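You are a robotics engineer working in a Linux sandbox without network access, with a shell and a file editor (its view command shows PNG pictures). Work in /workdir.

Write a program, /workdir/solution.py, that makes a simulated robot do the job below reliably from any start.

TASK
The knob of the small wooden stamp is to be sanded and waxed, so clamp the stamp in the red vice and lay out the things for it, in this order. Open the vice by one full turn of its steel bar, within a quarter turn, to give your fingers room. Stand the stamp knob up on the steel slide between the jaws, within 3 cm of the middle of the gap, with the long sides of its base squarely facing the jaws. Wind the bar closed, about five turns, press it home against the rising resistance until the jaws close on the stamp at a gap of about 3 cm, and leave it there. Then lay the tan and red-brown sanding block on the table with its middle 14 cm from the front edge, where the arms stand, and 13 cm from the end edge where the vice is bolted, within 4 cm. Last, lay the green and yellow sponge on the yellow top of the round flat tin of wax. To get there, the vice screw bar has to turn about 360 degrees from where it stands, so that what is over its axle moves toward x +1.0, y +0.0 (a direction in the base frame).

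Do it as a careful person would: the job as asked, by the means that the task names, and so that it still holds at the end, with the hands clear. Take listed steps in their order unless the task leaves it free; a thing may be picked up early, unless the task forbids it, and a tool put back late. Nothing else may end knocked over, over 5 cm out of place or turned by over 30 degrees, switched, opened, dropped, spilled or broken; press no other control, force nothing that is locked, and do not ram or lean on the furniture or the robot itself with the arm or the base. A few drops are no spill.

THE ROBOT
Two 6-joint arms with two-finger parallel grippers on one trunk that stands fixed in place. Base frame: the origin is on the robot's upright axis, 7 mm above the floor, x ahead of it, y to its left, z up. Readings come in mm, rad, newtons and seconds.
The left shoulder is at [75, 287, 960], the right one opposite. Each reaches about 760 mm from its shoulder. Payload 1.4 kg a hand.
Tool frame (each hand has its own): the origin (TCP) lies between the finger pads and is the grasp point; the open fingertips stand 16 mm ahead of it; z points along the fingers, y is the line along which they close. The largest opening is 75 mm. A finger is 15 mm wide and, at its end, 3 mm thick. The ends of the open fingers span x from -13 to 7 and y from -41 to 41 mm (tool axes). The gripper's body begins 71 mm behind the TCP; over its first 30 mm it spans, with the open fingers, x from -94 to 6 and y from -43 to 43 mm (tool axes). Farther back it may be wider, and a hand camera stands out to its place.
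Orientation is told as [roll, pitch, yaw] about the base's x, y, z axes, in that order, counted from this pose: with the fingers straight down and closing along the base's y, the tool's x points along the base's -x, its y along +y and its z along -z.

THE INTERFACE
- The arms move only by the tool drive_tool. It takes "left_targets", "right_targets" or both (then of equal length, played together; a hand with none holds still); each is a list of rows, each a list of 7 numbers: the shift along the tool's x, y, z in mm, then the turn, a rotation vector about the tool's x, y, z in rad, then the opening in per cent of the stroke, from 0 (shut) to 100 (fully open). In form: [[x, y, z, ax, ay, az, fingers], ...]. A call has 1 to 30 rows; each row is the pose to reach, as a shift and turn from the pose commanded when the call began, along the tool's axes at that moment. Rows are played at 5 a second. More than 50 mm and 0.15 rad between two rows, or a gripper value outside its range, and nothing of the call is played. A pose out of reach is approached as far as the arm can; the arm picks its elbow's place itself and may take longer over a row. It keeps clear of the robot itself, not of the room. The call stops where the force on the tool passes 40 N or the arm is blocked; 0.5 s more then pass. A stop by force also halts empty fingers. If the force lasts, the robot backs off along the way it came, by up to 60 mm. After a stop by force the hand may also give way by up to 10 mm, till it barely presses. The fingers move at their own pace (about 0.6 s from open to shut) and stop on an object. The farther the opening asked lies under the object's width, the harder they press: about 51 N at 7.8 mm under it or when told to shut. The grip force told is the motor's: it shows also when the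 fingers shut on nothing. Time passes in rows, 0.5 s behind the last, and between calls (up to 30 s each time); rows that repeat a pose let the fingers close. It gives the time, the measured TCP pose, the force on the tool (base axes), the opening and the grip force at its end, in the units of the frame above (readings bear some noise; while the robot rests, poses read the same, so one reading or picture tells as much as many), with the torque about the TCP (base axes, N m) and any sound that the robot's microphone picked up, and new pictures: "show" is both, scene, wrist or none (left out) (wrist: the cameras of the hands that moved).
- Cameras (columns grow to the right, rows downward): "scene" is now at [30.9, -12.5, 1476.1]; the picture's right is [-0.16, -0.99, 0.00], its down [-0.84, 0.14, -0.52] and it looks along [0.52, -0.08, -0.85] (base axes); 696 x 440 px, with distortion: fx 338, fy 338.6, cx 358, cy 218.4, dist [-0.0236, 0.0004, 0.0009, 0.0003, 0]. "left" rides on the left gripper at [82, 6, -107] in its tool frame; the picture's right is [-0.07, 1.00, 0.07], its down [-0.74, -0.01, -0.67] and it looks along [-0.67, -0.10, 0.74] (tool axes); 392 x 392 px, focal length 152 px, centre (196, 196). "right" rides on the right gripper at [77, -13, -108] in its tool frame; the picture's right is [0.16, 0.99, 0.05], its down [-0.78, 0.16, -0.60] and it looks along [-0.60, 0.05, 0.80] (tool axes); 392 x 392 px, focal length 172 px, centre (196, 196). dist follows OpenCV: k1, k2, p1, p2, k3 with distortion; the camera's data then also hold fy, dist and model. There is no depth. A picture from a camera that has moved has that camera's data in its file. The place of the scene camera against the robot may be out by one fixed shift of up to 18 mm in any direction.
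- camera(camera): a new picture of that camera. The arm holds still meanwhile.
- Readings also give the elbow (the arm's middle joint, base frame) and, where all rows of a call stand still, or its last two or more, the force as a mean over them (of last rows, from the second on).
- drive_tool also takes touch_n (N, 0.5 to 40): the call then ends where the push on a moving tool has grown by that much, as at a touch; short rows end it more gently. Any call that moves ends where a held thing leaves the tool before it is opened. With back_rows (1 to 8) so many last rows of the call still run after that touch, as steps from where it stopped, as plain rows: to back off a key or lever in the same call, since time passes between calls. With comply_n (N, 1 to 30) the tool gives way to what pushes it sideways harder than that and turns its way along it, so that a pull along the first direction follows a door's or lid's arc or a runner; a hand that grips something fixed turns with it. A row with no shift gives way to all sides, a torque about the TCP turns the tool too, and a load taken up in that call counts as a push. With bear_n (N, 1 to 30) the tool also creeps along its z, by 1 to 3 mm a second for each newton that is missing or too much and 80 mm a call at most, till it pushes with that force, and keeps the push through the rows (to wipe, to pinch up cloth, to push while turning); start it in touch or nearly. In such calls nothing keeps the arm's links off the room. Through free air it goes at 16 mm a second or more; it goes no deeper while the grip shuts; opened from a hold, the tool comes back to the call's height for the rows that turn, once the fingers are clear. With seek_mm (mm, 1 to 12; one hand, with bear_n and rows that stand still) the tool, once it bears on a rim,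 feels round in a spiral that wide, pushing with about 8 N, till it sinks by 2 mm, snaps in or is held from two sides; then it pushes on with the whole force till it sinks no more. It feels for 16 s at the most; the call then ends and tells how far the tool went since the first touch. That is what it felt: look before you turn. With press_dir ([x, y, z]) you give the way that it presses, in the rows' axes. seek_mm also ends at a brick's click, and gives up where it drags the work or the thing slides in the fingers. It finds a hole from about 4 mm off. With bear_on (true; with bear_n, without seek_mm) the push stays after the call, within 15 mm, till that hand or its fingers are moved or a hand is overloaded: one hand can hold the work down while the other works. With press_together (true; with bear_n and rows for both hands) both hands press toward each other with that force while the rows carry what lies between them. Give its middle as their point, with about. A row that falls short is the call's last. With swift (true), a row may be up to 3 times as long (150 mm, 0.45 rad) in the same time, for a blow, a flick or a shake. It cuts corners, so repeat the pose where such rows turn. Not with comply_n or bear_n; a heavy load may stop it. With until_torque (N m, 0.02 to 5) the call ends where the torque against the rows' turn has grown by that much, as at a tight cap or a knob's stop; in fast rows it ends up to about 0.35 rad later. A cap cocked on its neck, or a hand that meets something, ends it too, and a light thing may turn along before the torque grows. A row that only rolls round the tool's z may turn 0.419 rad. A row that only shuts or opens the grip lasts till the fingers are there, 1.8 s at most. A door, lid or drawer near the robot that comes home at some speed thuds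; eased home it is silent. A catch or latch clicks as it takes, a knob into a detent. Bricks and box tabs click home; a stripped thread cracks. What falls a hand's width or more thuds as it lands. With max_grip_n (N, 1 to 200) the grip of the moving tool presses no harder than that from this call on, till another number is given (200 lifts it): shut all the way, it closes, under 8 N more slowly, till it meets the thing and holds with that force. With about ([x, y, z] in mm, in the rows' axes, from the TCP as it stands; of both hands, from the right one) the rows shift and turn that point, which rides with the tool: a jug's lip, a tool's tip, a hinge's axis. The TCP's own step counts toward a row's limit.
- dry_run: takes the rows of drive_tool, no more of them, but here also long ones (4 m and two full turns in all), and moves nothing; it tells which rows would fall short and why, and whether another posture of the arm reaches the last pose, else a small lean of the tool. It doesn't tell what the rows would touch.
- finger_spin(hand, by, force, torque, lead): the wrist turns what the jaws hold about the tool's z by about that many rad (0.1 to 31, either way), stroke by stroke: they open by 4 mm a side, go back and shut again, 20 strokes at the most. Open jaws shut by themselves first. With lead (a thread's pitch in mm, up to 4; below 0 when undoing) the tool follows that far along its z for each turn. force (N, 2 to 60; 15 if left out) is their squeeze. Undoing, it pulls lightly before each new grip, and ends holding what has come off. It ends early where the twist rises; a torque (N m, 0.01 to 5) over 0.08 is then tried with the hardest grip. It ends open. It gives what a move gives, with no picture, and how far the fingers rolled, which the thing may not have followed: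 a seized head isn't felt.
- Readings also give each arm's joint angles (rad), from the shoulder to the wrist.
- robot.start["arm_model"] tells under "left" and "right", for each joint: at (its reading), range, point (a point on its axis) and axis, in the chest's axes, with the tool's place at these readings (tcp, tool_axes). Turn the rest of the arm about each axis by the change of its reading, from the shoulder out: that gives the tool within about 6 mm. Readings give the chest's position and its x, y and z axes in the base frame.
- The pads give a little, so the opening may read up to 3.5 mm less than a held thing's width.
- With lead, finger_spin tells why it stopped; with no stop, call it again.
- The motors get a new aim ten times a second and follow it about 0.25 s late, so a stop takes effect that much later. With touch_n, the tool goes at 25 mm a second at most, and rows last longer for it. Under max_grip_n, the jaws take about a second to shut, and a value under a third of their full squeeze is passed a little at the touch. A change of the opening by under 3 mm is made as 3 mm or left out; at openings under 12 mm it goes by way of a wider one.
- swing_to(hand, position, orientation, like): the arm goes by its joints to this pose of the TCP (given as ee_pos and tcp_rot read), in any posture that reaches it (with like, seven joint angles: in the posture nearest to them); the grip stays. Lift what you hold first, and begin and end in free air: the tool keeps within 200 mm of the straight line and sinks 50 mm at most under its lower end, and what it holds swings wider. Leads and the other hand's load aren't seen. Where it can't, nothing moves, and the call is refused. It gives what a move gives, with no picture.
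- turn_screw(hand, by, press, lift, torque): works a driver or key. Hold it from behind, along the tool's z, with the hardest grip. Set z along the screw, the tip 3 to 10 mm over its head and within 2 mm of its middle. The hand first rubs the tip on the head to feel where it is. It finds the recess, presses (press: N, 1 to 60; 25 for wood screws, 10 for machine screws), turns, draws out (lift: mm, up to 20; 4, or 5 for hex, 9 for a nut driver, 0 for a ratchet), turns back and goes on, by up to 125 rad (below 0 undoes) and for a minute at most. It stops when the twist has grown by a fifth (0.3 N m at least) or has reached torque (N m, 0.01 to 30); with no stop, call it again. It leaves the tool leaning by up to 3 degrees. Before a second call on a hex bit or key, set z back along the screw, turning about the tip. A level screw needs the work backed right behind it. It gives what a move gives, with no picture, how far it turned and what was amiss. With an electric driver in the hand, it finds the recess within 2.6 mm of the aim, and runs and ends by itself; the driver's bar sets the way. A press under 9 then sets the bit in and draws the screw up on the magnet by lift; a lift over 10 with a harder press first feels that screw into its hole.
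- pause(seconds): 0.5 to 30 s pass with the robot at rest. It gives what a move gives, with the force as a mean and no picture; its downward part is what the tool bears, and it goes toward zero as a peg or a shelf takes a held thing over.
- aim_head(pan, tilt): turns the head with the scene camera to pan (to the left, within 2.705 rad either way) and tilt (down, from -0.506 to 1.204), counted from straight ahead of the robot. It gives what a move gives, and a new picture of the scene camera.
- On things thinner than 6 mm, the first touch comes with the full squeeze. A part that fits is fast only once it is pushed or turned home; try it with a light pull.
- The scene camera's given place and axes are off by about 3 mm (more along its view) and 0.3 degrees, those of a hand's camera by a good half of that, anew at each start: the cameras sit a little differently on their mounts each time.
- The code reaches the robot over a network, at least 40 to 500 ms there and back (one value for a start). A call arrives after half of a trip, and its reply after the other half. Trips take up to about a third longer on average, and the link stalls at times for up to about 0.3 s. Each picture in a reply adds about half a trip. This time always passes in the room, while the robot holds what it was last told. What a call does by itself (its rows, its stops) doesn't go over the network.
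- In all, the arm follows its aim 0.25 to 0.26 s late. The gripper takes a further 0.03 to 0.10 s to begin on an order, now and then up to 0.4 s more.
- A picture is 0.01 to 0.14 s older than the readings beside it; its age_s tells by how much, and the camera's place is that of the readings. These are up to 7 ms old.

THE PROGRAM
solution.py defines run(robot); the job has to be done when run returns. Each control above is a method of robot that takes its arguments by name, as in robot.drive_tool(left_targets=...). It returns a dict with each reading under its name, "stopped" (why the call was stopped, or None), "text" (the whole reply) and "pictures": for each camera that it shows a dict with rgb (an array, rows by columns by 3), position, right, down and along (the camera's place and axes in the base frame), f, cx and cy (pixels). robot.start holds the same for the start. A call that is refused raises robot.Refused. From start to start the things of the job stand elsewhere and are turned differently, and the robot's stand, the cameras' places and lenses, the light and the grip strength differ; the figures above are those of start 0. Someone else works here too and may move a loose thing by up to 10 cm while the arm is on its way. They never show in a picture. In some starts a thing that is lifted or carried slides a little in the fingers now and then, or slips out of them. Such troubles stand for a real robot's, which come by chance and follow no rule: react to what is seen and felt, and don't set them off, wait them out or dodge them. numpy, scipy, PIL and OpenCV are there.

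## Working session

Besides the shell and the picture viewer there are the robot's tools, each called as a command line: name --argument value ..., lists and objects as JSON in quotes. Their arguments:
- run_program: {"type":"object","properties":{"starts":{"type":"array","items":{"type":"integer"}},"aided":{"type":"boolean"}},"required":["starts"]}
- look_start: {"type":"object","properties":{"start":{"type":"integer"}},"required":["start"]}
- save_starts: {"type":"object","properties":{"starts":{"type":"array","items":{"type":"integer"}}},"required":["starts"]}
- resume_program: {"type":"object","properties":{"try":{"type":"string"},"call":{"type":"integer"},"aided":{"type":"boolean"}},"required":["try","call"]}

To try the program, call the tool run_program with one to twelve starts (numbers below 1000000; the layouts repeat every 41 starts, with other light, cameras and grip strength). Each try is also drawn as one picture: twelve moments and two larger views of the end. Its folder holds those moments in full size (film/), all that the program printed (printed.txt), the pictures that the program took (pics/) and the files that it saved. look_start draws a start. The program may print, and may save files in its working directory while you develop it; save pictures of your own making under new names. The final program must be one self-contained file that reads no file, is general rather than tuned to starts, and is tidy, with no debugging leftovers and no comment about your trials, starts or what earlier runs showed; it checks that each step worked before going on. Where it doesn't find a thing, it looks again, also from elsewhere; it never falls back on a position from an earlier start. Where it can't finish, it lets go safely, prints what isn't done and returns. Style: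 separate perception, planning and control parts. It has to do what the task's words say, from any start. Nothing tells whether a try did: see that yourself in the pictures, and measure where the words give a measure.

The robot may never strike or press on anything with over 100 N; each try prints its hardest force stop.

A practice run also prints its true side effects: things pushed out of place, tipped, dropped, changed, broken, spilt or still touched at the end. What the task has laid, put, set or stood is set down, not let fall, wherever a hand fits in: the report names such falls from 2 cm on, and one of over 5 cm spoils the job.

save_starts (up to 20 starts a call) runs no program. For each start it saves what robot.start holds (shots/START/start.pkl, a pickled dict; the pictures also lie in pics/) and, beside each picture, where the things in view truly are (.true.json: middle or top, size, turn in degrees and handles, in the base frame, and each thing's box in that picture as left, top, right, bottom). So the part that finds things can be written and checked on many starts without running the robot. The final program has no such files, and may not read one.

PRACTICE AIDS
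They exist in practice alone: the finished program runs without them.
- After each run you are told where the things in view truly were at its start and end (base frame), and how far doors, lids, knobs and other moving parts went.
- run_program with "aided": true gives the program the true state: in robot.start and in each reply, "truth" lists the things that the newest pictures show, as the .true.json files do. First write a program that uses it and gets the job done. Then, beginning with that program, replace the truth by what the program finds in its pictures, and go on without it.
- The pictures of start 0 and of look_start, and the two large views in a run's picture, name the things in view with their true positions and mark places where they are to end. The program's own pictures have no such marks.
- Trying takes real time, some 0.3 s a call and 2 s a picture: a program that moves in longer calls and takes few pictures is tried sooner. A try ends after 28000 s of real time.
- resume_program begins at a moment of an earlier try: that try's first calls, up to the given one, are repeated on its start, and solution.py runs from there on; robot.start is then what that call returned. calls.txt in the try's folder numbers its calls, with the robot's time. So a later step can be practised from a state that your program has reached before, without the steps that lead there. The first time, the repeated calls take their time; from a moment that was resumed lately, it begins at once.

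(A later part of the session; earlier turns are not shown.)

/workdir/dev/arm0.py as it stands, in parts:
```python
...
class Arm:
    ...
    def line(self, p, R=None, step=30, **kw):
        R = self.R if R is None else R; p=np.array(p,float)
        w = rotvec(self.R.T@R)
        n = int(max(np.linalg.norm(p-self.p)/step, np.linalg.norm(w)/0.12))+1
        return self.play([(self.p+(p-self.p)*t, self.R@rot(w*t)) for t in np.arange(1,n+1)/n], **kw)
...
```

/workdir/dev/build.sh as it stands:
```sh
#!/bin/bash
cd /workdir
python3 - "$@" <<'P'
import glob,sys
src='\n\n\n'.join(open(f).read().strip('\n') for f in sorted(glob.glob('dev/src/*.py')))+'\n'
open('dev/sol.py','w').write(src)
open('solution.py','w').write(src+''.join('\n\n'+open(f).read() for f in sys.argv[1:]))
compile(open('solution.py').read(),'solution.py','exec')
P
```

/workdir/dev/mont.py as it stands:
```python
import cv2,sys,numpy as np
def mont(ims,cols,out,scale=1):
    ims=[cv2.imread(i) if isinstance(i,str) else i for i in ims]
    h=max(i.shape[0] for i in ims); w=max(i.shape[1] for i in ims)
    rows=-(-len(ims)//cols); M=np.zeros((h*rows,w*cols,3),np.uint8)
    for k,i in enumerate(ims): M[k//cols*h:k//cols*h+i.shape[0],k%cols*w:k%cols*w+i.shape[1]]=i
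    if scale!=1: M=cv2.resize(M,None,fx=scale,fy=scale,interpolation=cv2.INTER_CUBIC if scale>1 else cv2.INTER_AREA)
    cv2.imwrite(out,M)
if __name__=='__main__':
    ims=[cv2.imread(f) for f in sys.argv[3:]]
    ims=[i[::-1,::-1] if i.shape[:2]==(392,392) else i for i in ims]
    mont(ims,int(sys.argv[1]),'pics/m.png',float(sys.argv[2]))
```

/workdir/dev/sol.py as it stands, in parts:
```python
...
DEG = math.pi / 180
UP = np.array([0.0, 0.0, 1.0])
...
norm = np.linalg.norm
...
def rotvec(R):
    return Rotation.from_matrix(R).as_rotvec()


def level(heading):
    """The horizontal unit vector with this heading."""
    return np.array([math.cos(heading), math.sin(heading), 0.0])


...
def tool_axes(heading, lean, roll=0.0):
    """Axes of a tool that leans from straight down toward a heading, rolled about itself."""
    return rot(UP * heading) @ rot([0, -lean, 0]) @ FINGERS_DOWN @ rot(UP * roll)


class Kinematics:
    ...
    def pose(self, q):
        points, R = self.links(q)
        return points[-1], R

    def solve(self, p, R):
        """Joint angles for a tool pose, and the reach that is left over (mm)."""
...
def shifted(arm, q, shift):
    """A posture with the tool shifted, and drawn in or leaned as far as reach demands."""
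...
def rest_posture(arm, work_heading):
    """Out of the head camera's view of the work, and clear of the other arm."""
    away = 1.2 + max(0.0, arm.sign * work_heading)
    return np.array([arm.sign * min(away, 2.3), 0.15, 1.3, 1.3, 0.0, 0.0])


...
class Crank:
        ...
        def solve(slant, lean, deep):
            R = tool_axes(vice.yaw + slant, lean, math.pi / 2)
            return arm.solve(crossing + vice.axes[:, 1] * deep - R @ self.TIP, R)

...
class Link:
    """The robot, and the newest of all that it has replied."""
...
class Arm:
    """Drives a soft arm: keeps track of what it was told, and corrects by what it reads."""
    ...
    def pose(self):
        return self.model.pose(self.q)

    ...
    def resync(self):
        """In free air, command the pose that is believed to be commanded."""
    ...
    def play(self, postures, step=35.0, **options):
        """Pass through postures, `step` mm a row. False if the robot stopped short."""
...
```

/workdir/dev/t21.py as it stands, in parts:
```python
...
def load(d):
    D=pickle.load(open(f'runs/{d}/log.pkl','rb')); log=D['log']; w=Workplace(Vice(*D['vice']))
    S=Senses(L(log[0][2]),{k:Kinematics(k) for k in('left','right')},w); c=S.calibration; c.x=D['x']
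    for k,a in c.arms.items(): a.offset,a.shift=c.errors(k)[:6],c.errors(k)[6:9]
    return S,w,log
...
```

```bash
cd /workdir && awk -F'[# ]' '$2>=478 && $2<=512' runs/016_start19/trace.txt | cut -c1-175;  awk -F'[# ]' '$2>=84 && $2<=135' runs/016_start19/trace.txt | cut -c1-175 | grep -v stroke
```

```text
#478 l nudge<settle<withdraw [-52.3 315.5  99.6] aim [-0.8 -2.9 -5.3] dq [-3  8 -1  3 -8 -2] w 0.0 F [ 0.2 -0.2 -0.8] sp 12
#479 l travel<park<overview [-578.4  722.5  247.7] aim [-0.2 -2.7  2.6] dq [ 3 -9  0  7 -7 -7] w 0.0 F [ 0.3 -0.7  1.3] sp 70
#482 l grip<take<bring [-578.2  721.   247.3] aim [-0.4 -1.2  3. ] dq [ 3 -9  0  1 -5 -3] w 74.9 F [ 0.2 -0.5  1.3] sp 70
#483 l travel<close_in<take [-66.1 349.7 103.4] aim [ 2.8 -1.4 -4.7] dq [  0  19 -13  -4 -10   3] w 74.9 F [ 1.1 -1.  -1.2] sp 37
#485 l nudge<settle<close_in [-56.1 343.6  92.4] aim [ 2.3 -3.  -3.8] dq [-5 13 -8 -8 -2 -3] w 74.9 F [ 1.2 -0.8 -1.2] sp 32
#486 l nudge<settle<close_in [-48.3 332.   83.2] aim [ 3.1 -0.9 -4.1] dq [ -3  17 -16  -4   6  -3] w 74.9 F [ 1.1 -0.4 -1.3] sp 28
#487 l nudge<settle<close_in [-38.  326.6  71.1] aim [ 2.  -1.8 -3.1] dq [-5 11 -8 -6 10 -9] w 74.9 F [ 1.  -0.3 -1.1] sp 23
#488 l nudge<settle<close_in [-29.9 317.6  63.4] aim [ 0.5 -2.1 -5.7] dq [ -5  14 -10   2   9  -4] w 74.9 F [ 0.8 -0.4 -1.4] sp 20
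#490 l nudge<settle<take [-32.5 316.6  54.8] aim [-1.4 -1.4 -3.9] dq [ -4  -5  23 -16   7  -4] w 74.9 F [ 1.2 -0.3 -0.9] sp 21
#491 l nudge<settle<take [-35.6 316.5  45.2] aim [-0.1 -0.6  7.5] dq [ -2 -22  18  -9   5  -1] w 74.9 F [-0.4  0.6  1.2] sp 24
#492 l nudge<settle<take [-35.6 317.7  52.6] aim [ 1.  -1.  11.4] dq [ -2 -24   9  -5   3   2] w 74.9 F [-0.9  0.8  1.8] sp 25
#493 l nudge<settle<take [-35.3 317.8  54.4] aim [ 2.  -1.5 13.6] dq [ -3 -22  -1  -1   1   2] w 74.9 F [-1.3  0.9  2.1] sp 25
#494 l nudge<settle<take [-35.  316.5  55.9] aim [ 2.6 -0.8 14.3] dq [ -1 -20  -6   0  -1   5] w 74.9 F [-1.4  0.9  2.3] sp 24
#495 l nudge<settle<take [-30.3 316.8  56.5] aim [-1.  -0.7 -2.1] dq [  0  -7  23 -19  -2   0] w 74.9 F [ 1.  -0.5 -0.4] sp 25
#496 l nudge<settle<take [-34.1 317.9  31.4] aim [-1.6 -1.3 -8.8] dq [-1 16 -2 -1 -4 -3] w 74.9 F [ 1.1 -1.  -1.6] sp 33
#497 l nudge<settle<take [-36.3 316.   20.4] aim [ 0.3 -0.1 -4.7] dq [  1  17 -16   8  -3  -3] w 74.9 F [ 0.2 -0.5 -0.8] sp 32
#498 l nudge<settle<take [-33.5 317.4  25.4] aim [-0.6 -0.3 -5.6] dq [ 0 13 -6  2 -2 -4] w 74.9 F [ 0.5 -0.5 -1. ] sp 30
#499 l grip<take<bring [-33.8 317.4  24.8] aim [-0.3 -0.3 -5. ] dq [ 0 13 -8  3 -2 -4] w 69.4 F [ 0.4 -0.5 -0.9] sp 30
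#500 l take<bring<lay_block [-36.2 317.4  56.2] aim [0. 0. 0.] dq [0 0 0 0 0 0] w 30.7 F [0. 0. 0.] sp 20
#501 l travel<carry<lay_down [-264.5  138.4   62.9] aim [-2.  -1.1 -5.4] dq [ -6  10   9 -13   5  -1] w 0.0 F [ 2.3 -1.8 -2.8] sp 216
#502 l travel<park<overview [-577.3  719.1  247.1] aim [-1.3  0.7  3.2] dq [ 3 -4 -6  0  2  0] w 0.0 F [-0.2 -0.3  1.2] sp 71
#505 l grip<take<bring [-577.1  719.6  248.3] aim [-1.5  0.2  2. ] dq [ 3 -4 -2  0  2  2] w 74.9 F [-0.2 -0.2  0.8] sp 71
#506 l travel<close_in<take [-73.6 346.3 102.4] aim [ 2.  -0.9 -3.6] dq [ 0 13 -7 -5 -9  6] w 74.9 F [ 1.  -0.9 -1. ] sp 47
#508 l nudge<settle<close_in [-65.4 340.1  91.1] aim [ 3.2 -1.9 -1.9] dq [ -3  15 -17  -1  -2   3] w 74.9 F [ 0.8 -0.6 -0.9] sp 43
#509 l nudge<settle<close_in [-55.5 332.1  84.2] aim [ 3.4 -2.3 -3.3] dq [ -6  19 -23   3   7  -3] w 74.9 F [ 0.8 -0.4 -1.3] sp 37
#510 l nudge<settle<close_in [-44.5 323.   74.1] aim [ 0.7 -1.4 -4.9] dq [-3 12 -5 -2  3 -2] w 74.9 F [ 0.9 -0.5 -1.2] sp 31
#511 l nudge<settle<close_in [-39.9 316.8  63.2] aim [ 1.3 -2.3 -6.1] dq [ -4  19 -15   3   3  -1] w 74.9 F [ 1.  -0.6 -1.5] sp 29
#90 r travel<park<overview [-486.  -552.1  244.1] aim [-2.5  1.   2.6] dq [-3 -4 -6 10 -4 -7] w 0.0 F [-0.5  0.5  1.3] sp 72
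#93 r grip<take<bring [-487.  -550.7  243.8] aim [-1.5 -0.4  2.9] dq [-3 -4 -6  3 -2 -5] w 61.6 F [-0.3  0.3  1.3] sp 72
#94 r travel<close_in<take [-193.9   85.9  143.9] aim [ 1.  -0.7 -7.1] dq [  0  -3  39 -33 -11  -6] w 61.6 F [ 2.4  0.  -1. ] sp 11
#96 r nudge<settle<close_in [-188.3   73.8  121.1] aim [ 2.1 -2.5  3.3] dq [ -5   5 -20  15  -4  -2] w 61.6 F [-0.4 -0.5  0.3] sp 16
#97 r nudge<settle<close_in [-180.1   57.1  125.6] aim [ 1.4 -1.6 -3.1] dq [-5 11 -9  4  2 -3] w 61.6 F [ 0.4 -0.5 -0.8] sp 13
#98 r nudge<settle<close_in [-174.2   43.2  107.8] aim [ 0.6 -1.1 -3.8] dq [ -3   6   1  -4   4 -10] w 61.6 F [ 0.5 -0.3 -0.9] sp 15
#100 r nudge<settle<take [-175.1   40.4  101. ] aim [ 0.9 -1.5 -6.4] dq [-4 17 -9  5  3  4] w 61.6 F [ 0.6 -0.7 -1.3] sp 13
#101 r nudge<settle<take [-174.4   41.5  100. ] aim [ 0.5 -3.  -8. ] dq [ -5  27 -21  23   0  18] w 61.6 F [ 0.4 -1.3 -1.4] sp 13
#102 r nudge<settle<take [-176.    38.1   92.7] aim [ 1.7 -1.1 -2.3] dq [ -4  18 -26  17  -1  13] w 61.6 F [-0.  -0.7 -0.5] sp 12
#103 r nudge<settle<take [-174.6   39.9   97.7] aim [ 1.6 -1.  -1.6] dq [-3  1  7 -9 -4  3] w 61.6 F [ 0.8 -0.2 -0.5] sp 10
#104 r nudge<settle<take [-174.1   39.8   91.9] aim [ 1.  -0.8  5. ] dq [ -2 -10   1  -2  -4  -4] w 61.6 F [-0.2  0.2  0.7] sp 12
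#105 r nudge<settle<take [-166.6   48.8   88.7] aim [ 1.3 -1.3 -3.9] dq [ -3  15 -13   3  -4  -9] w 61.6 F [ 0.5 -0.7 -0.7] sp 6
#106 r nudge<settle<take [-162.7   52.7   62.6] aim [ 2.8  0.1 -0.3] dq [ -3  28 -52  19  -4   0] w 61.6 F [-0.3 -0.7  0. ] sp 2
#107 r nudge<settle<take [-160.6   54.8   66.8] aim [ 1.  -1.8 -3.9] dq [-3 12 -7  2 -4  3] w 61.6 F [ 0.6 -0.6 -0.7] sp 1
#108 r grip<take<bring [-159.5   54.1   66.3] aim [-0.1 -1.1 -3.4] dq [ -1  12 -10   7  -2   3] w 29.4 F [ 0.2 -0.5 -0.5] sp 1
#109 r take<bring<stand_stamp [-174.    39.6  101.5] aim [0.6 0.1 9.8] dq [ -1 -22   4  -2   0   2] w 29.4 F [-0.8  0.9  1.4] sp 7
#110 r travel<carry<deliver [-16.8 -28.5 212.5] aim [ 0.9 -2.5  8.8] dq [ -5 -12   0  -7   6  -6] w 29.1 F [-1.  -0.5  1.2] sp 24
#111 r nudge<settle<carry [-16.  -31.7 213.4] aim [ 0.9 -1.7 16.6] dq [ -3 -21  -3 -11   2  -3] w 29.1 F [-1.7 -1.   2.2] sp 25
#112 r nudge<settle<carry [-15.5 -32.6 222.4] aim [ 0.3 -0.2 15.6] dq [  0 -26  10 -23  -3  -1] w 29.1 F [-0.9 -0.8  2. ] sp 23
#114 r nudge<settle<set_down [-14.2 -31.8 209.2] aim [ 0.8 -0.5 10.7] dq [  1 -19  10 -19  -5  -8] w 29.1 F [-0.4 -0.6  1.3] sp 28
#115 r nudge<settle<set_down [-13.3 -33.3 191.7] aim [0.7 0.7 5.2] dq [  2  -8   4 -10  -2  -9] w 29.1 F [ 0.  -0.2  0.5] sp 34
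#116 r nudge<settle<set_down [-14.  -34.8 174.9] aim [ 0.6  3.2 -1.7] dq [  5   2   9 -17  -1  -6] w 29.1 F [ 1.6  0.7 -0.7] sp 39
#117 r nudge<settle<set_down [-16.2 -31.9 154.3] aim [ 0.9  2.1 -6. ] dq [  4   7  12 -21  -2  -9] w 29.1 F [ 2.6  1.1 -1.5] sp 46
#118 r nudge<settle<set_down [-17.5 -36.2 140.9] aim [ 2.5 -0.6 -0.8] dq [ -3   5   2 -15   6  -8] w 29.1 F [ 1.4  0.8 -0.6] sp 50
#119 r nudge<settle<set_down [-15.2 -45.7 138.2] aim [ 1.9 -0.8 -1. ] dq [ -4  -1  16 -28   7  -5] w 29.1 F [ 1.8  1.1 -0.5] sp 52
#120 r set_down<deliver<bring [-16.5 -45.7 127.5] aim [ 2.5 -1.   3.6] dq [ -4  -5   9 -24   7  -2] w 29.1 F [0.9 0.6 0.2] sp 56
#121 r set_down<deliver<bring [-15.3 -45.3 127.4] aim [ 1.2 -1.4 -0.3] dq [ -4  -2  14 -22   6   0] w 29.1 F [ 1.2  0.7 -0.2] sp 57
#122 r set_down<deliver<bring [-14.4 -46.3 125.7] aim [ 0.3 -0.4 -2.6] dq [ -2   0  14 -19   6  -2] w 29.1 F [ 1.5  0.9 -0.6] sp 58
#123 r set_down<deliver<bring [-13.3 -45.3 124.4] aim [-0.9 -1.4 -5.3] dq [-2  3 10 -5  2 -2] w 29.1 F [ 1.   0.5 -0.7] sp 60
#124 r set_down<deliver<bring [-13.  -45.  124.8] aim [-1.2 -1.7 -9.7] dq [ -2   7  20 -16   0   0] w 29.1 F [ 2.4  1.1 -1.6] sp 60
#125 r set_down<deliver<bring [-12.7 -44.3 124.5] aim [-0.1 -2.  -5. ] dq [ -3   3  13 -12   1  -4] w 29.1 F [ 1.5  0.6 -0.8] sp 61
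#126 r grip<set_down<deliver [-11.9 -43.  125.3] aim [-0.9 -3.3 -5.8] dq [-3  3  9  1 -6 -2] w 42.1 F [ 0.7 -0.  -0.6] sp 61
#127 r nudge<settle<withdraw [-13.3 -44.  129.4] aim [ 1.5 -2.   6.6] dq [ -2  -5 -15  14  -6  -2] w 42.1 F [-1.7 -1.2  1.1] sp 57
#128 r nudge<settle<withdraw [-11.  -43.2 152.6] aim [ 1.1 -1.6 12.5] dq [ -2 -16  -9   5  -3  -2] w 42.1 F [-2.3 -1.4  2. ] sp 48
#129 r nudge<settle<withdraw [-11.3 -44.  172.9] aim [-0.  -0.7 14.9] dq [ -1 -20  -7   4   0  -2] w 42.1 F [-2.7 -1.4  2.4] sp 43
#130 r grip<stamp_stands<deliver [-11.  -43.2 177.3] aim [-0.4 -1.5 10.5] dq [ -2 -17   0   1   0  -2] w 0.0 F [-2.  -1.1  1.8] sp 42
#131 r travel<stamp_stands<deliver [-42.6 -83.4 172.8] aim [-1.   1.2  8.2] dq [  4 -15   4  -5  -6   8] w 0.0 F [-1.6  0.2  1.5] sp 74
#133 r grip<wind<close_vice [-42.4 -84.  172.8] aim [-1.2  1.8  8.2] dq [  5 -15   4  -5  -6   8] w 0.0 F [-1.7  0.3  1.5] sp 74
#134 r travel<wind<close_vice [ -64.7 -207.   132.2] aim [-1.4  0.  -7. ] dq [-1 11  7 -7  2  6] w 0.0 F [-0.  0.  0.] sp 98
#135 r wind<close_vice<run [ -65.  -189.6   82.4] aim [-1.   2.6 -7.1] dq [  5  11   9 -12  -7   6] w 0.0 F [0.9 0.9 0. ] sp 104
```

```bash
cd /workdir && cat > dev/e8.py <<'E'
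import pickle
def run(robot):
    link=Link(robot); arms={k:Arm(link,k) for k in('left','right')}; rng=np.random.default_rng(1); D=[]
    for a in arms.values(): a.resync(); a.play([shifted(a.model,a.aim,60*UP),rest_posture(a.model,-.2)])
    a=arms['left']; F=np.array([4,15,14,6,5,5])*1e-3
    for name,r,z,lean in (('near',330,1000,10),('far',600,980,50),('vfar',690,980,70)):
        p=a.model.mount*[1,1,0]+r*level(1.2)+z*UP; R=tool_axes(1.2,lean*DEG); q0,sp=a.model.solve(p,R); a.play([q0]); print(name,sp)
        for k,wait in ((0,0),(.6,0),(1,0),(0,2),(.6,2)):
            E=[]; slack=np.zeros(6)
            for i in range(7):
                g=a.model.solve(p+rng.uniform(-9,9,3),R)[0]; e=[]
                for j in range(3):
                    err=g-a.q; want=np.where(abs(err)>.0012,np.sign(err)*F*k,slack); old,qo=a.aim,a.q
                    a.play([a.aim+err+want-slack]*(1+wait),12); slack=np.clip(slack+a.aim-old,-F*k,F*k)
                    e.append(norm(a.pose[0]-a.model.pose(g)[0])); D.append((name,wait,qo,old,a.aim,a.q))
                E.append(e)
            print(' k',k,'wait',wait,np.mean(E,0).round(1),np.max(E,0).round(1))
    pickle.dump(D,open('d.pkl','wb'))
E
dev/build.sh dev/e8.py
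```

```text
(no output)
```

run_program --starts '[19,4]' --aided true

```text
start 19: the program ran to its end; ended at 345 s after 322 calls; force stops 0; side effects: none; picture: runs/017_start19/film.png
truly, at the start (base frame, mm): vice screw bar middle [683.0, -221.0, 873.0], turned to 3400.0 degrees (shut 0.0, open 200.0); grade stamp middle [534.0, -24.0, 865.0], turned -85.0 degrees; vice jaw middle [686.0, -142.0, 898.0], slid to 59.6 (shut 0.0, open 84.0); sanding block middle [757.0, 193.0, 841.0], turned -84.0 degrees; right front corner of the table top [449.0, 157.0, 825.0], turned -92.0 degrees; scouring sponge middle [571.0, 247.0, 842.0]; tin of table wax middle [376.0, 258.0, 836.0], turned 58.0 degrees; moisture meter power key middle [677.0, 388.0, 851.0], slid to -0.0 (shut 0.0, open 2.0); moisture meter middle [709.0, 376.0, 838.0], turned -20.0 degrees
truly, at the end (base frame, mm): vice screw bar middle [683.0, -221.0, 873.0], turned to 3400.0 degrees (shut 0.0, open 200.0); grade stamp middle [534.0, -24.0, 865.0], turned -85.0 degrees; vice jaw middle [686.0, -142.0, 898.0], slid to 59.6 (shut 0.0, open 84.0); sanding block middle [757.0, 193.0, 841.0], turned -84.0 degrees; right front corner of the table top [449.0, 157.0, 825.0], turned -92.0 degrees; scouring sponge middle [571.0, 247.0, 842.0]; tin of table wax middle [376.0, 258.0, 836.0], turned 58.0 degrees
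truly, parts that move: vice screw bar turns from 0 (shut) to 200 (open) degrees: 3400 at the start, 3400 to 3400 on the way, 3400 at the end; vice jaw slides from 0 (shut) to 84 (open) mm: 59.6 at the start, 59.6 to 59.6 on the way, 59.6 at the end; moisture meter power key slides from 0 (shut) to 2 (open) mm: -0 at the start, -0 to -0 on the way, -0 at the end
near 94.34354786421642
 k 0 wait 0 [3.6 1.5 1.3] [5.6 2.5 2.2]
 k 0.6 wait 0 [2.  1.3 1.5] [2.7 1.8 2.3]
 k 1 wait 0 [3.4 3.8 4.2] [4.7 6.1 7.3]
 k 0 wait 2 [3.6 1.  1.4] [7.8 1.4 3.6]
 k 0.6 wait 2 [1.9 1.5 1.3] [5.5 3.3 2.1]
far 43.71390931890352
 k 0 wait 0 [6.5 3.  2.7] [19.4  6.1  5. ]
 k 0.6 wait 0 [5.1 2.3 3.7] [11.   5.7  8.7]
 k 1 wait 0 [6.7 7.3 6.6] [14.1 14.4  9.8]
 k 0 wait 2 [9.3 1.8 1.4] [16.6  3.2  3.3]
 k 0.6 wait 2 [4.2 3.2 2.6] [7.9 8.3 6.8]
vfar 35.130805110330584
 k 0 wait 0 [6.3 5.3 2.7] [14.3 12.2  8.3]
 k 0.6 wait 0 [8.5 1.9 3.6] [19.1  4.6  8. ]
 k 1 wait 0 [7.  4.6 4.8] [13.4 11.6 10.7]
 k 0 wait 2 [9.5 2.8 1.7] [20.4  6.9  3.3]
 k 0.6 wait 2 [11.3  2.9  3.2] [18.8  4.8  7.1]

start 4: the program ran to its end; ended at 335 s after 322 calls; force stops 0; side effects: none; picture: runs/017_start4/film.png
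truly, at the start (base frame, mm): vice screw bar middle [249.0, -577.0, 788.0], turned to 3400.0 degrees (shut 0.0, open 200.0); grade stamp middle [335.0, -263.0, 781.0], turned 44.0 degrees; vice jaw middle [299.0, -527.0, 811.0], slid to 54.0 (shut 0.0, open 76.0); sanding block middle [537.0, -321.0, 760.0], turned 80.0 degrees; right front corner of the table top [330.0, -182.0, 745.0], turned -135.0 degrees; scouring sponge middle [448.0, -166.0, 760.0]; tin of table wax middle [344.0, -86.0, 755.0], turned -141.0 degrees
truly, at the end (base frame, mm): vice screw bar middle [249.0, -577.0, 788.0], turned to 3400.0 degrees (shut 0.0, open 200.0); grade stamp middle [335.0, -263.0, 781.0], turned 44.0 degrees; vice jaw middle [299.0, -527.0, 811.0], slid to 54.0 (shut 0.0, open 76.0); sanding block middle [537.0, -321.0, 760.0], turned 80.0 degrees; right front corner of the table top [330.0, -182.0, 745.0], turned -135.0 degrees; scouring sponge middle [448.0, -166.0, 760.0]; tin of table wax middle [344.0, -86.0, 755.0], turned -141.0 degrees
truly, parts that move: vice screw bar turns from 0 (shut) to 200 (open) degrees: 3400 at the start, 3400 to 3400 on the way, 3400 at the end; vice jaw slides from 0 (shut) to 76 (open) mm: 54 at the start, 54 to 54 on the way, 54 at the end
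near 94.34354786421642
 k 0 wait 0 [3.1 2.4 2.1] [4.9 4.3 3.7]
 k 0.6 wait 0 [2.  1.  2.1] [3.2 2.  4. ]
 k 1 wait 0 [3.2 3.2 4.6] [5.4 6.2 7.8]
 k 0 wait 2 [3.6 1.3 1.2] [5.7 1.7 1.7]
 k 0.6 wait 2 [2.4 1.7 1.4] [3.7 2.5 2.6]
far 43.71390931890352
 k 0 wait 0 [7.6 3.4 2.2] [15.6  7.2  4.9]
 k 0.6 wait 0 [4.2 3.2 1.8] [13.4  5.6  4.8]
 k 1 wait 0 [6.  6.2 4.6] [11.8 12.6  7.5]
 k 0 wait 2 [10.3  1.8  2.2] [17.3  3.8  5. ]
 k 0.6 wait 2 [4.3 2.5 3. ] [8.3 7.5 5. ]
vfar 35.130805110330584
 k 0 wait 0 [8.3 4.1 2.3] [14.6 13.2  3.7]
 k 0.6 wait 0 [9.3 4.  3.7] [22.4  8.1  7.2]
 k 1 wait 0 [5.1 6.3 4.7] [9.6 8.9 8.2]
 k 0 wait 2 [9.5 3.  2.1] [23.6  5.9  6. ]
 k 0.6 wait 2 [9.8 3.6 4.2] [15.8  8.9  8.4]
```

```bash
cd /workdir && cat > dev/t27.py <<'E'
import pickle,numpy as np,cv2
from mont import mont
ims=[]
for s in (19,4):
    D=pickle.load(open(f'runs/017_start{s}/d.pkl','rb'))
    for w in (0,2):
      for j in range(6):
        im=np.full((300,300,3),255,np.uint8); cv2.line(im,(150,0),(150,300),(200,)*3); cv2.line(im,(0,150),(300,150),(200,)*3)
        for k in (-20,-10,10,20): cv2.line(im,(0,150-4*k),(300,150-4*k),(230,)*3)
        for name,wait,qo,old,aim,q in D:
            if wait==w: cv2.circle(im,(int(150+np.clip(2000*(aim-qo)[j],-148,148)),int(150-4000*(aim-q)[j])),2,dict(near=(255,0,0),far=(0,160,0),vfar=(0,0,255))[name],-1)
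        cv2.putText(im,f's{s} w{w} j{j}',(2,12),0,.45,(0,0,0)); ims.append(im)
mont(ims,6,'pics/m.png',1)
E
python3 dev/t27.py
```

```text
(no output)
```

View /workdir/pics/m.png

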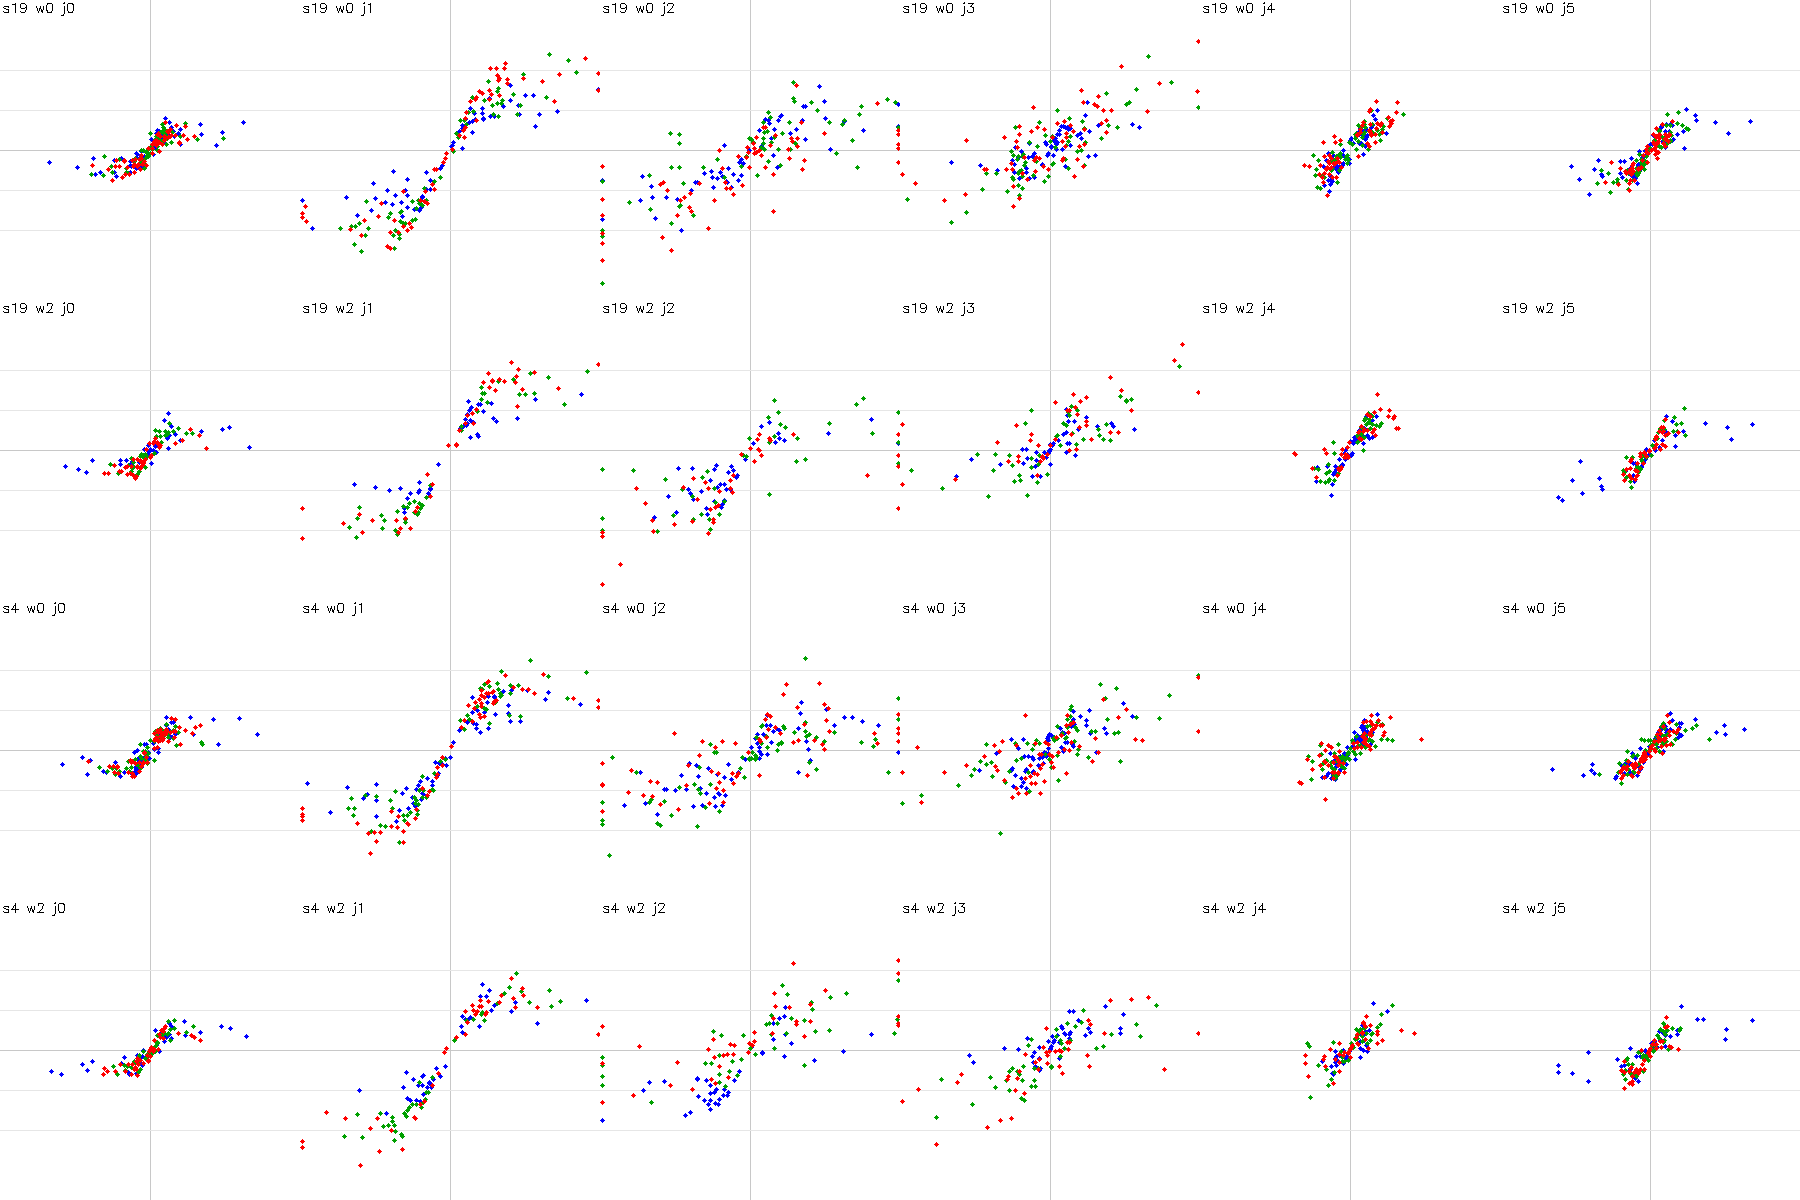

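```bash
cd /workdir && cat > dev/e8.py <<'E'
import pickle
def nudge(a,g,f):
    lead=a.aim-a.q; d=g-a.q
    if f and abs(d[1])>.003: lead[1]=np.sign(d[1])*max(np.sign(d[1])*lead[1],f)
    a.play([g+lead],12)
def trim(a,g,lam,w,gain=1):
    def err(q):
        (p,R),(p1,R1)=a.model.pose(q),a.model.pose(g); return np.r_[p-p1,w*rotvec(R@R1.T)]
    e=err(a.q); J=np.array([(err(a.q+d)-e)*1e4 for d in np.eye(6)*1e-4]).T
    a.play([a.aim-gain*np.linalg.solve(J.T@J+np.diag(lam)**2,J.T@e)],12)
def run(robot):
    link=Link(robot); arms={k:Arm(link,k) for k in('left','right')}; D=[]
    for a in arms.values(): a.resync(); a.play([shifted(a.model,a.aim,60*UP),rest_posture(a.model,-.2)])
    a=arms['left']
    for name,r,z,lean in (('near',400,900,20),('far',620,900,50),('vfar',700,930,70)):
        p=a.model.mount*[1,1,0]+r*level(1.5)+z*UP; R=tool_axes(1.5,lean*DEG); q0,sp=a.model.solve(p,R); a.play([q0]); print(name,sp)
        for f,lam,w in ((0,None,0),(.014,None,0),(.014,[20,600,80,20,20,10],60),(.014,[20,2000,200,20,20,10],40)):
            E=[]; rng=np.random.default_rng(1)
            for i in range(8):
                g=a.model.solve(p+rng.uniform(-9,9,3),R)[0]; e=[]
                for j in range(4):
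                    trim(a,g,lam,w) if j and lam else nudge(a,g,0 if j else f)
                    e.append(norm(a.pose[0]-a.model.pose(g)[0]))
                E.append(e+[norm(rotvec(a.pose[1]@R.T))/DEG])
            print(' ',f,lam and lam[1],np.mean(E,0).round(1),np.max(E,0).round(1))
E
dev/build.sh dev/e8.py
```

```text
(no output)
```

run_program --starts '[0,4]' --aided true

```text
start 0: the program ran to its end; ended at 371 s after 391 calls; force stops 0; side effects: none; picture: runs/018_start0/film.png
truly, at the start (base frame, mm): vice screw bar middle [629.0, -172.0, 773.0], turned to 3400.0 degrees (shut 0.0, open 200.0); grade stamp middle [474.0, 54.0, 765.0], turned -44.0 degrees; vice jaw middle [627.0, -101.0, 795.0], slid to 53.5 (shut 0.0, open 76.0); sanding block middle [598.0, 148.0, 743.0], turned 102.0 degrees; right front corner of the table top [397.0, 154.0, 729.0], turned -88.0 degrees; scouring sponge middle [482.0, 204.0, 745.0]; tin of table wax middle [319.0, 289.0, 739.0], turned -86.0 degrees
truly, at the end (base frame, mm): vice screw bar middle [629.0, -172.0, 773.0], turned to 3400.0 degrees (shut 0.0, open 200.0); grade stamp middle [474.0, 54.0, 765.0], turned -44.0 degrees; vice jaw middle [627.0, -101.0, 795.0], slid to 53.5 (shut 0.0, open 76.0); sanding block middle [598.0, 148.0, 743.0], turned 102.0 degrees; right front corner of the table top [397.0, 154.0, 729.0], turned -88.0 degrees; scouring sponge middle [482.0, 204.0, 745.0]; tin of table wax middle [319.0, 289.0, 739.0], turned -86.0 degrees
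truly, parts that move: vice screw bar turns from 0 (shut) to 200 (open) degrees: 3400 at the start, 3400 to 3400 on the way, 3400 at the end; vice jaw slides from 0 (shut) to 76 (open) mm: 53.5 at the start, 53.5 to 53.5 on the way, 53.5 at the end
near 131.8187909227139
  0 None [3.5 2.3 1.5 1.2 0.2] [6.2 5.6 3.3 2.3 0.5]
  0.014 None [3.4 2.2 1.6 1.6 0.2] [6.5 4.  3.1 2.2 0.5]
  0.014 600 [3.3 1.8 1.3 1.4 0.3] [5.7 3.  4.  3.  0.5]
  0.014 2000 [3.5 1.5 1.3 1.2 0.3] [6.3 4.4 2.8 1.9 0.7]
far 53.93276861042705
  0 None [7.8 2.6 2.7 2.4 0.3] [21.9  7.   5.7  4.9  0.6]
  0.014 None [3.6 1.8 1.3 1.4 0.3] [6.6 3.2 2.5 3.2 0.6]
  0.014 600 [3.9 2.  1.2 0.9 0.3] [10.1  3.1  1.8  1.6  0.4]
  0.014 2000 [3.1 1.7 1.8 1.5 0.3] [5.6 3.2 3.1 3.  0.5]
vfar 37.81344699064152
  0 None [9.4 4.4 3.  2.1 0.4] [27.  10.1  6.7  4.6  0.5]
  0.014 None [3.4 1.5 1.6 1.9 0.2] [8.3 3.8 3.5 4.3 0.4]
  0.014 600 [4.9 2.2 1.8 1.6 0.2] [8.8 4.6 2.7 2.6 0.6]
  0.014 2000 [3.3 2.7 1.9 1.5 0.3] [5.7 5.4 6.9 2.5 0.6]

start 4: the program ran to its end; ended at 320 s after 391 calls; force stops 0; side effects: none; picture: runs/018_start4/film.png
truly, at the start (base frame, mm): vice screw bar middle [249.0, -577.0, 788.0], turned to 3400.0 degrees (shut 0.0, open 200.0); grade stamp middle [335.0, -263.0, 781.0], turned 44.0 degrees; vice jaw middle [299.0, -527.0, 811.0], slid to 54.0 (shut 0.0, open 76.0); sanding block middle [537.0, -321.0, 760.0], turned 80.0 degrees; right front corner of the table top [330.0, -182.0, 745.0], turned -135.0 degrees; scouring sponge middle [448.0, -166.0, 760.0]; tin of table wax middle [344.0, -86.0, 755.0], turned -141.0 degrees
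truly, at the end (base frame, mm): vice screw bar middle [249.0, -577.0, 788.0], turned to 3400.0 degrees (shut 0.0, open 200.0); grade stamp middle [335.0, -263.0, 781.0], turned 44.0 degrees; vice jaw middle [299.0, -527.0, 811.0], slid to 54.0 (shut 0.0, open 76.0); sanding block middle [537.0, -321.0, 760.0], turned 80.0 degrees; right front corner of the table top [330.0, -182.0, 745.0], turned -135.0 degrees; scouring sponge middle [448.0, -166.0, 760.0]; tin of table wax middle [344.0, -86.0, 755.0], turned -141.0 degrees
truly, parts that move: vice screw bar turns from 0 (shut) to 200 (open) degrees: 3400 at the start, 3400 to 3400 on the way, 3400 at the end; vice jaw slides from 0 (shut) to 76 (open) mm: 54 at the start, 54 to 54 on the way, 54 at the end
near 131.8187909227139
  0 None [3.8 2.1 1.9 1.5 0.2] [7.3 4.1 4.8 2.7 0.5]
  0.014 None [3.3 2.1 1.6 1.3 0.2] [4.4 3.1 2.8 2.6 0.4]
  0.014 600 [3.1 1.5 1.  1.1 0.3] [5.9 3.3 2.5 2.6 0.6]
  0.014 2000 [3.3 1.6 1.2 0.8 0.3] [5.3 2.3 2.1 1.7 0.5]
far 53.93276861042705
  0 None [6.7 3.1 2.  2.  0.3] [16.3  8.5  5.4  5.5  0.7]
  0.014 None [4.3 2.5 2.1 1.7 0.3] [8.2 5.7 3.9 3.5 0.4]
  0.014 600 [3.  1.7 1.7 1.8 0.4] [5.9 2.7 2.7 3.2 0.5]
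  0.014 2000 [2.7 2.1 2.2 2.1 0.4] [5.1 3.8 3.7 2.9 0.7]
vfar 37.81344699064152
  0 None [9.7 4.2 2.9 2.3 0.3] [26.8  8.3  7.8  6.1  0.6]
  0.014 None [5.3 1.9 1.7 1.2 0.2] [9.4 4.1 2.6 1.7 0.4]
  0.014 600 [3.1 1.4 1.2 1.8 0.4] [5.6 2.4 2.3 3.2 0.9]
  0.014 2000 [3.2 2.3 1.4 1.4 0.3] [5.6 3.2 2.5 2.3 0.5]
```

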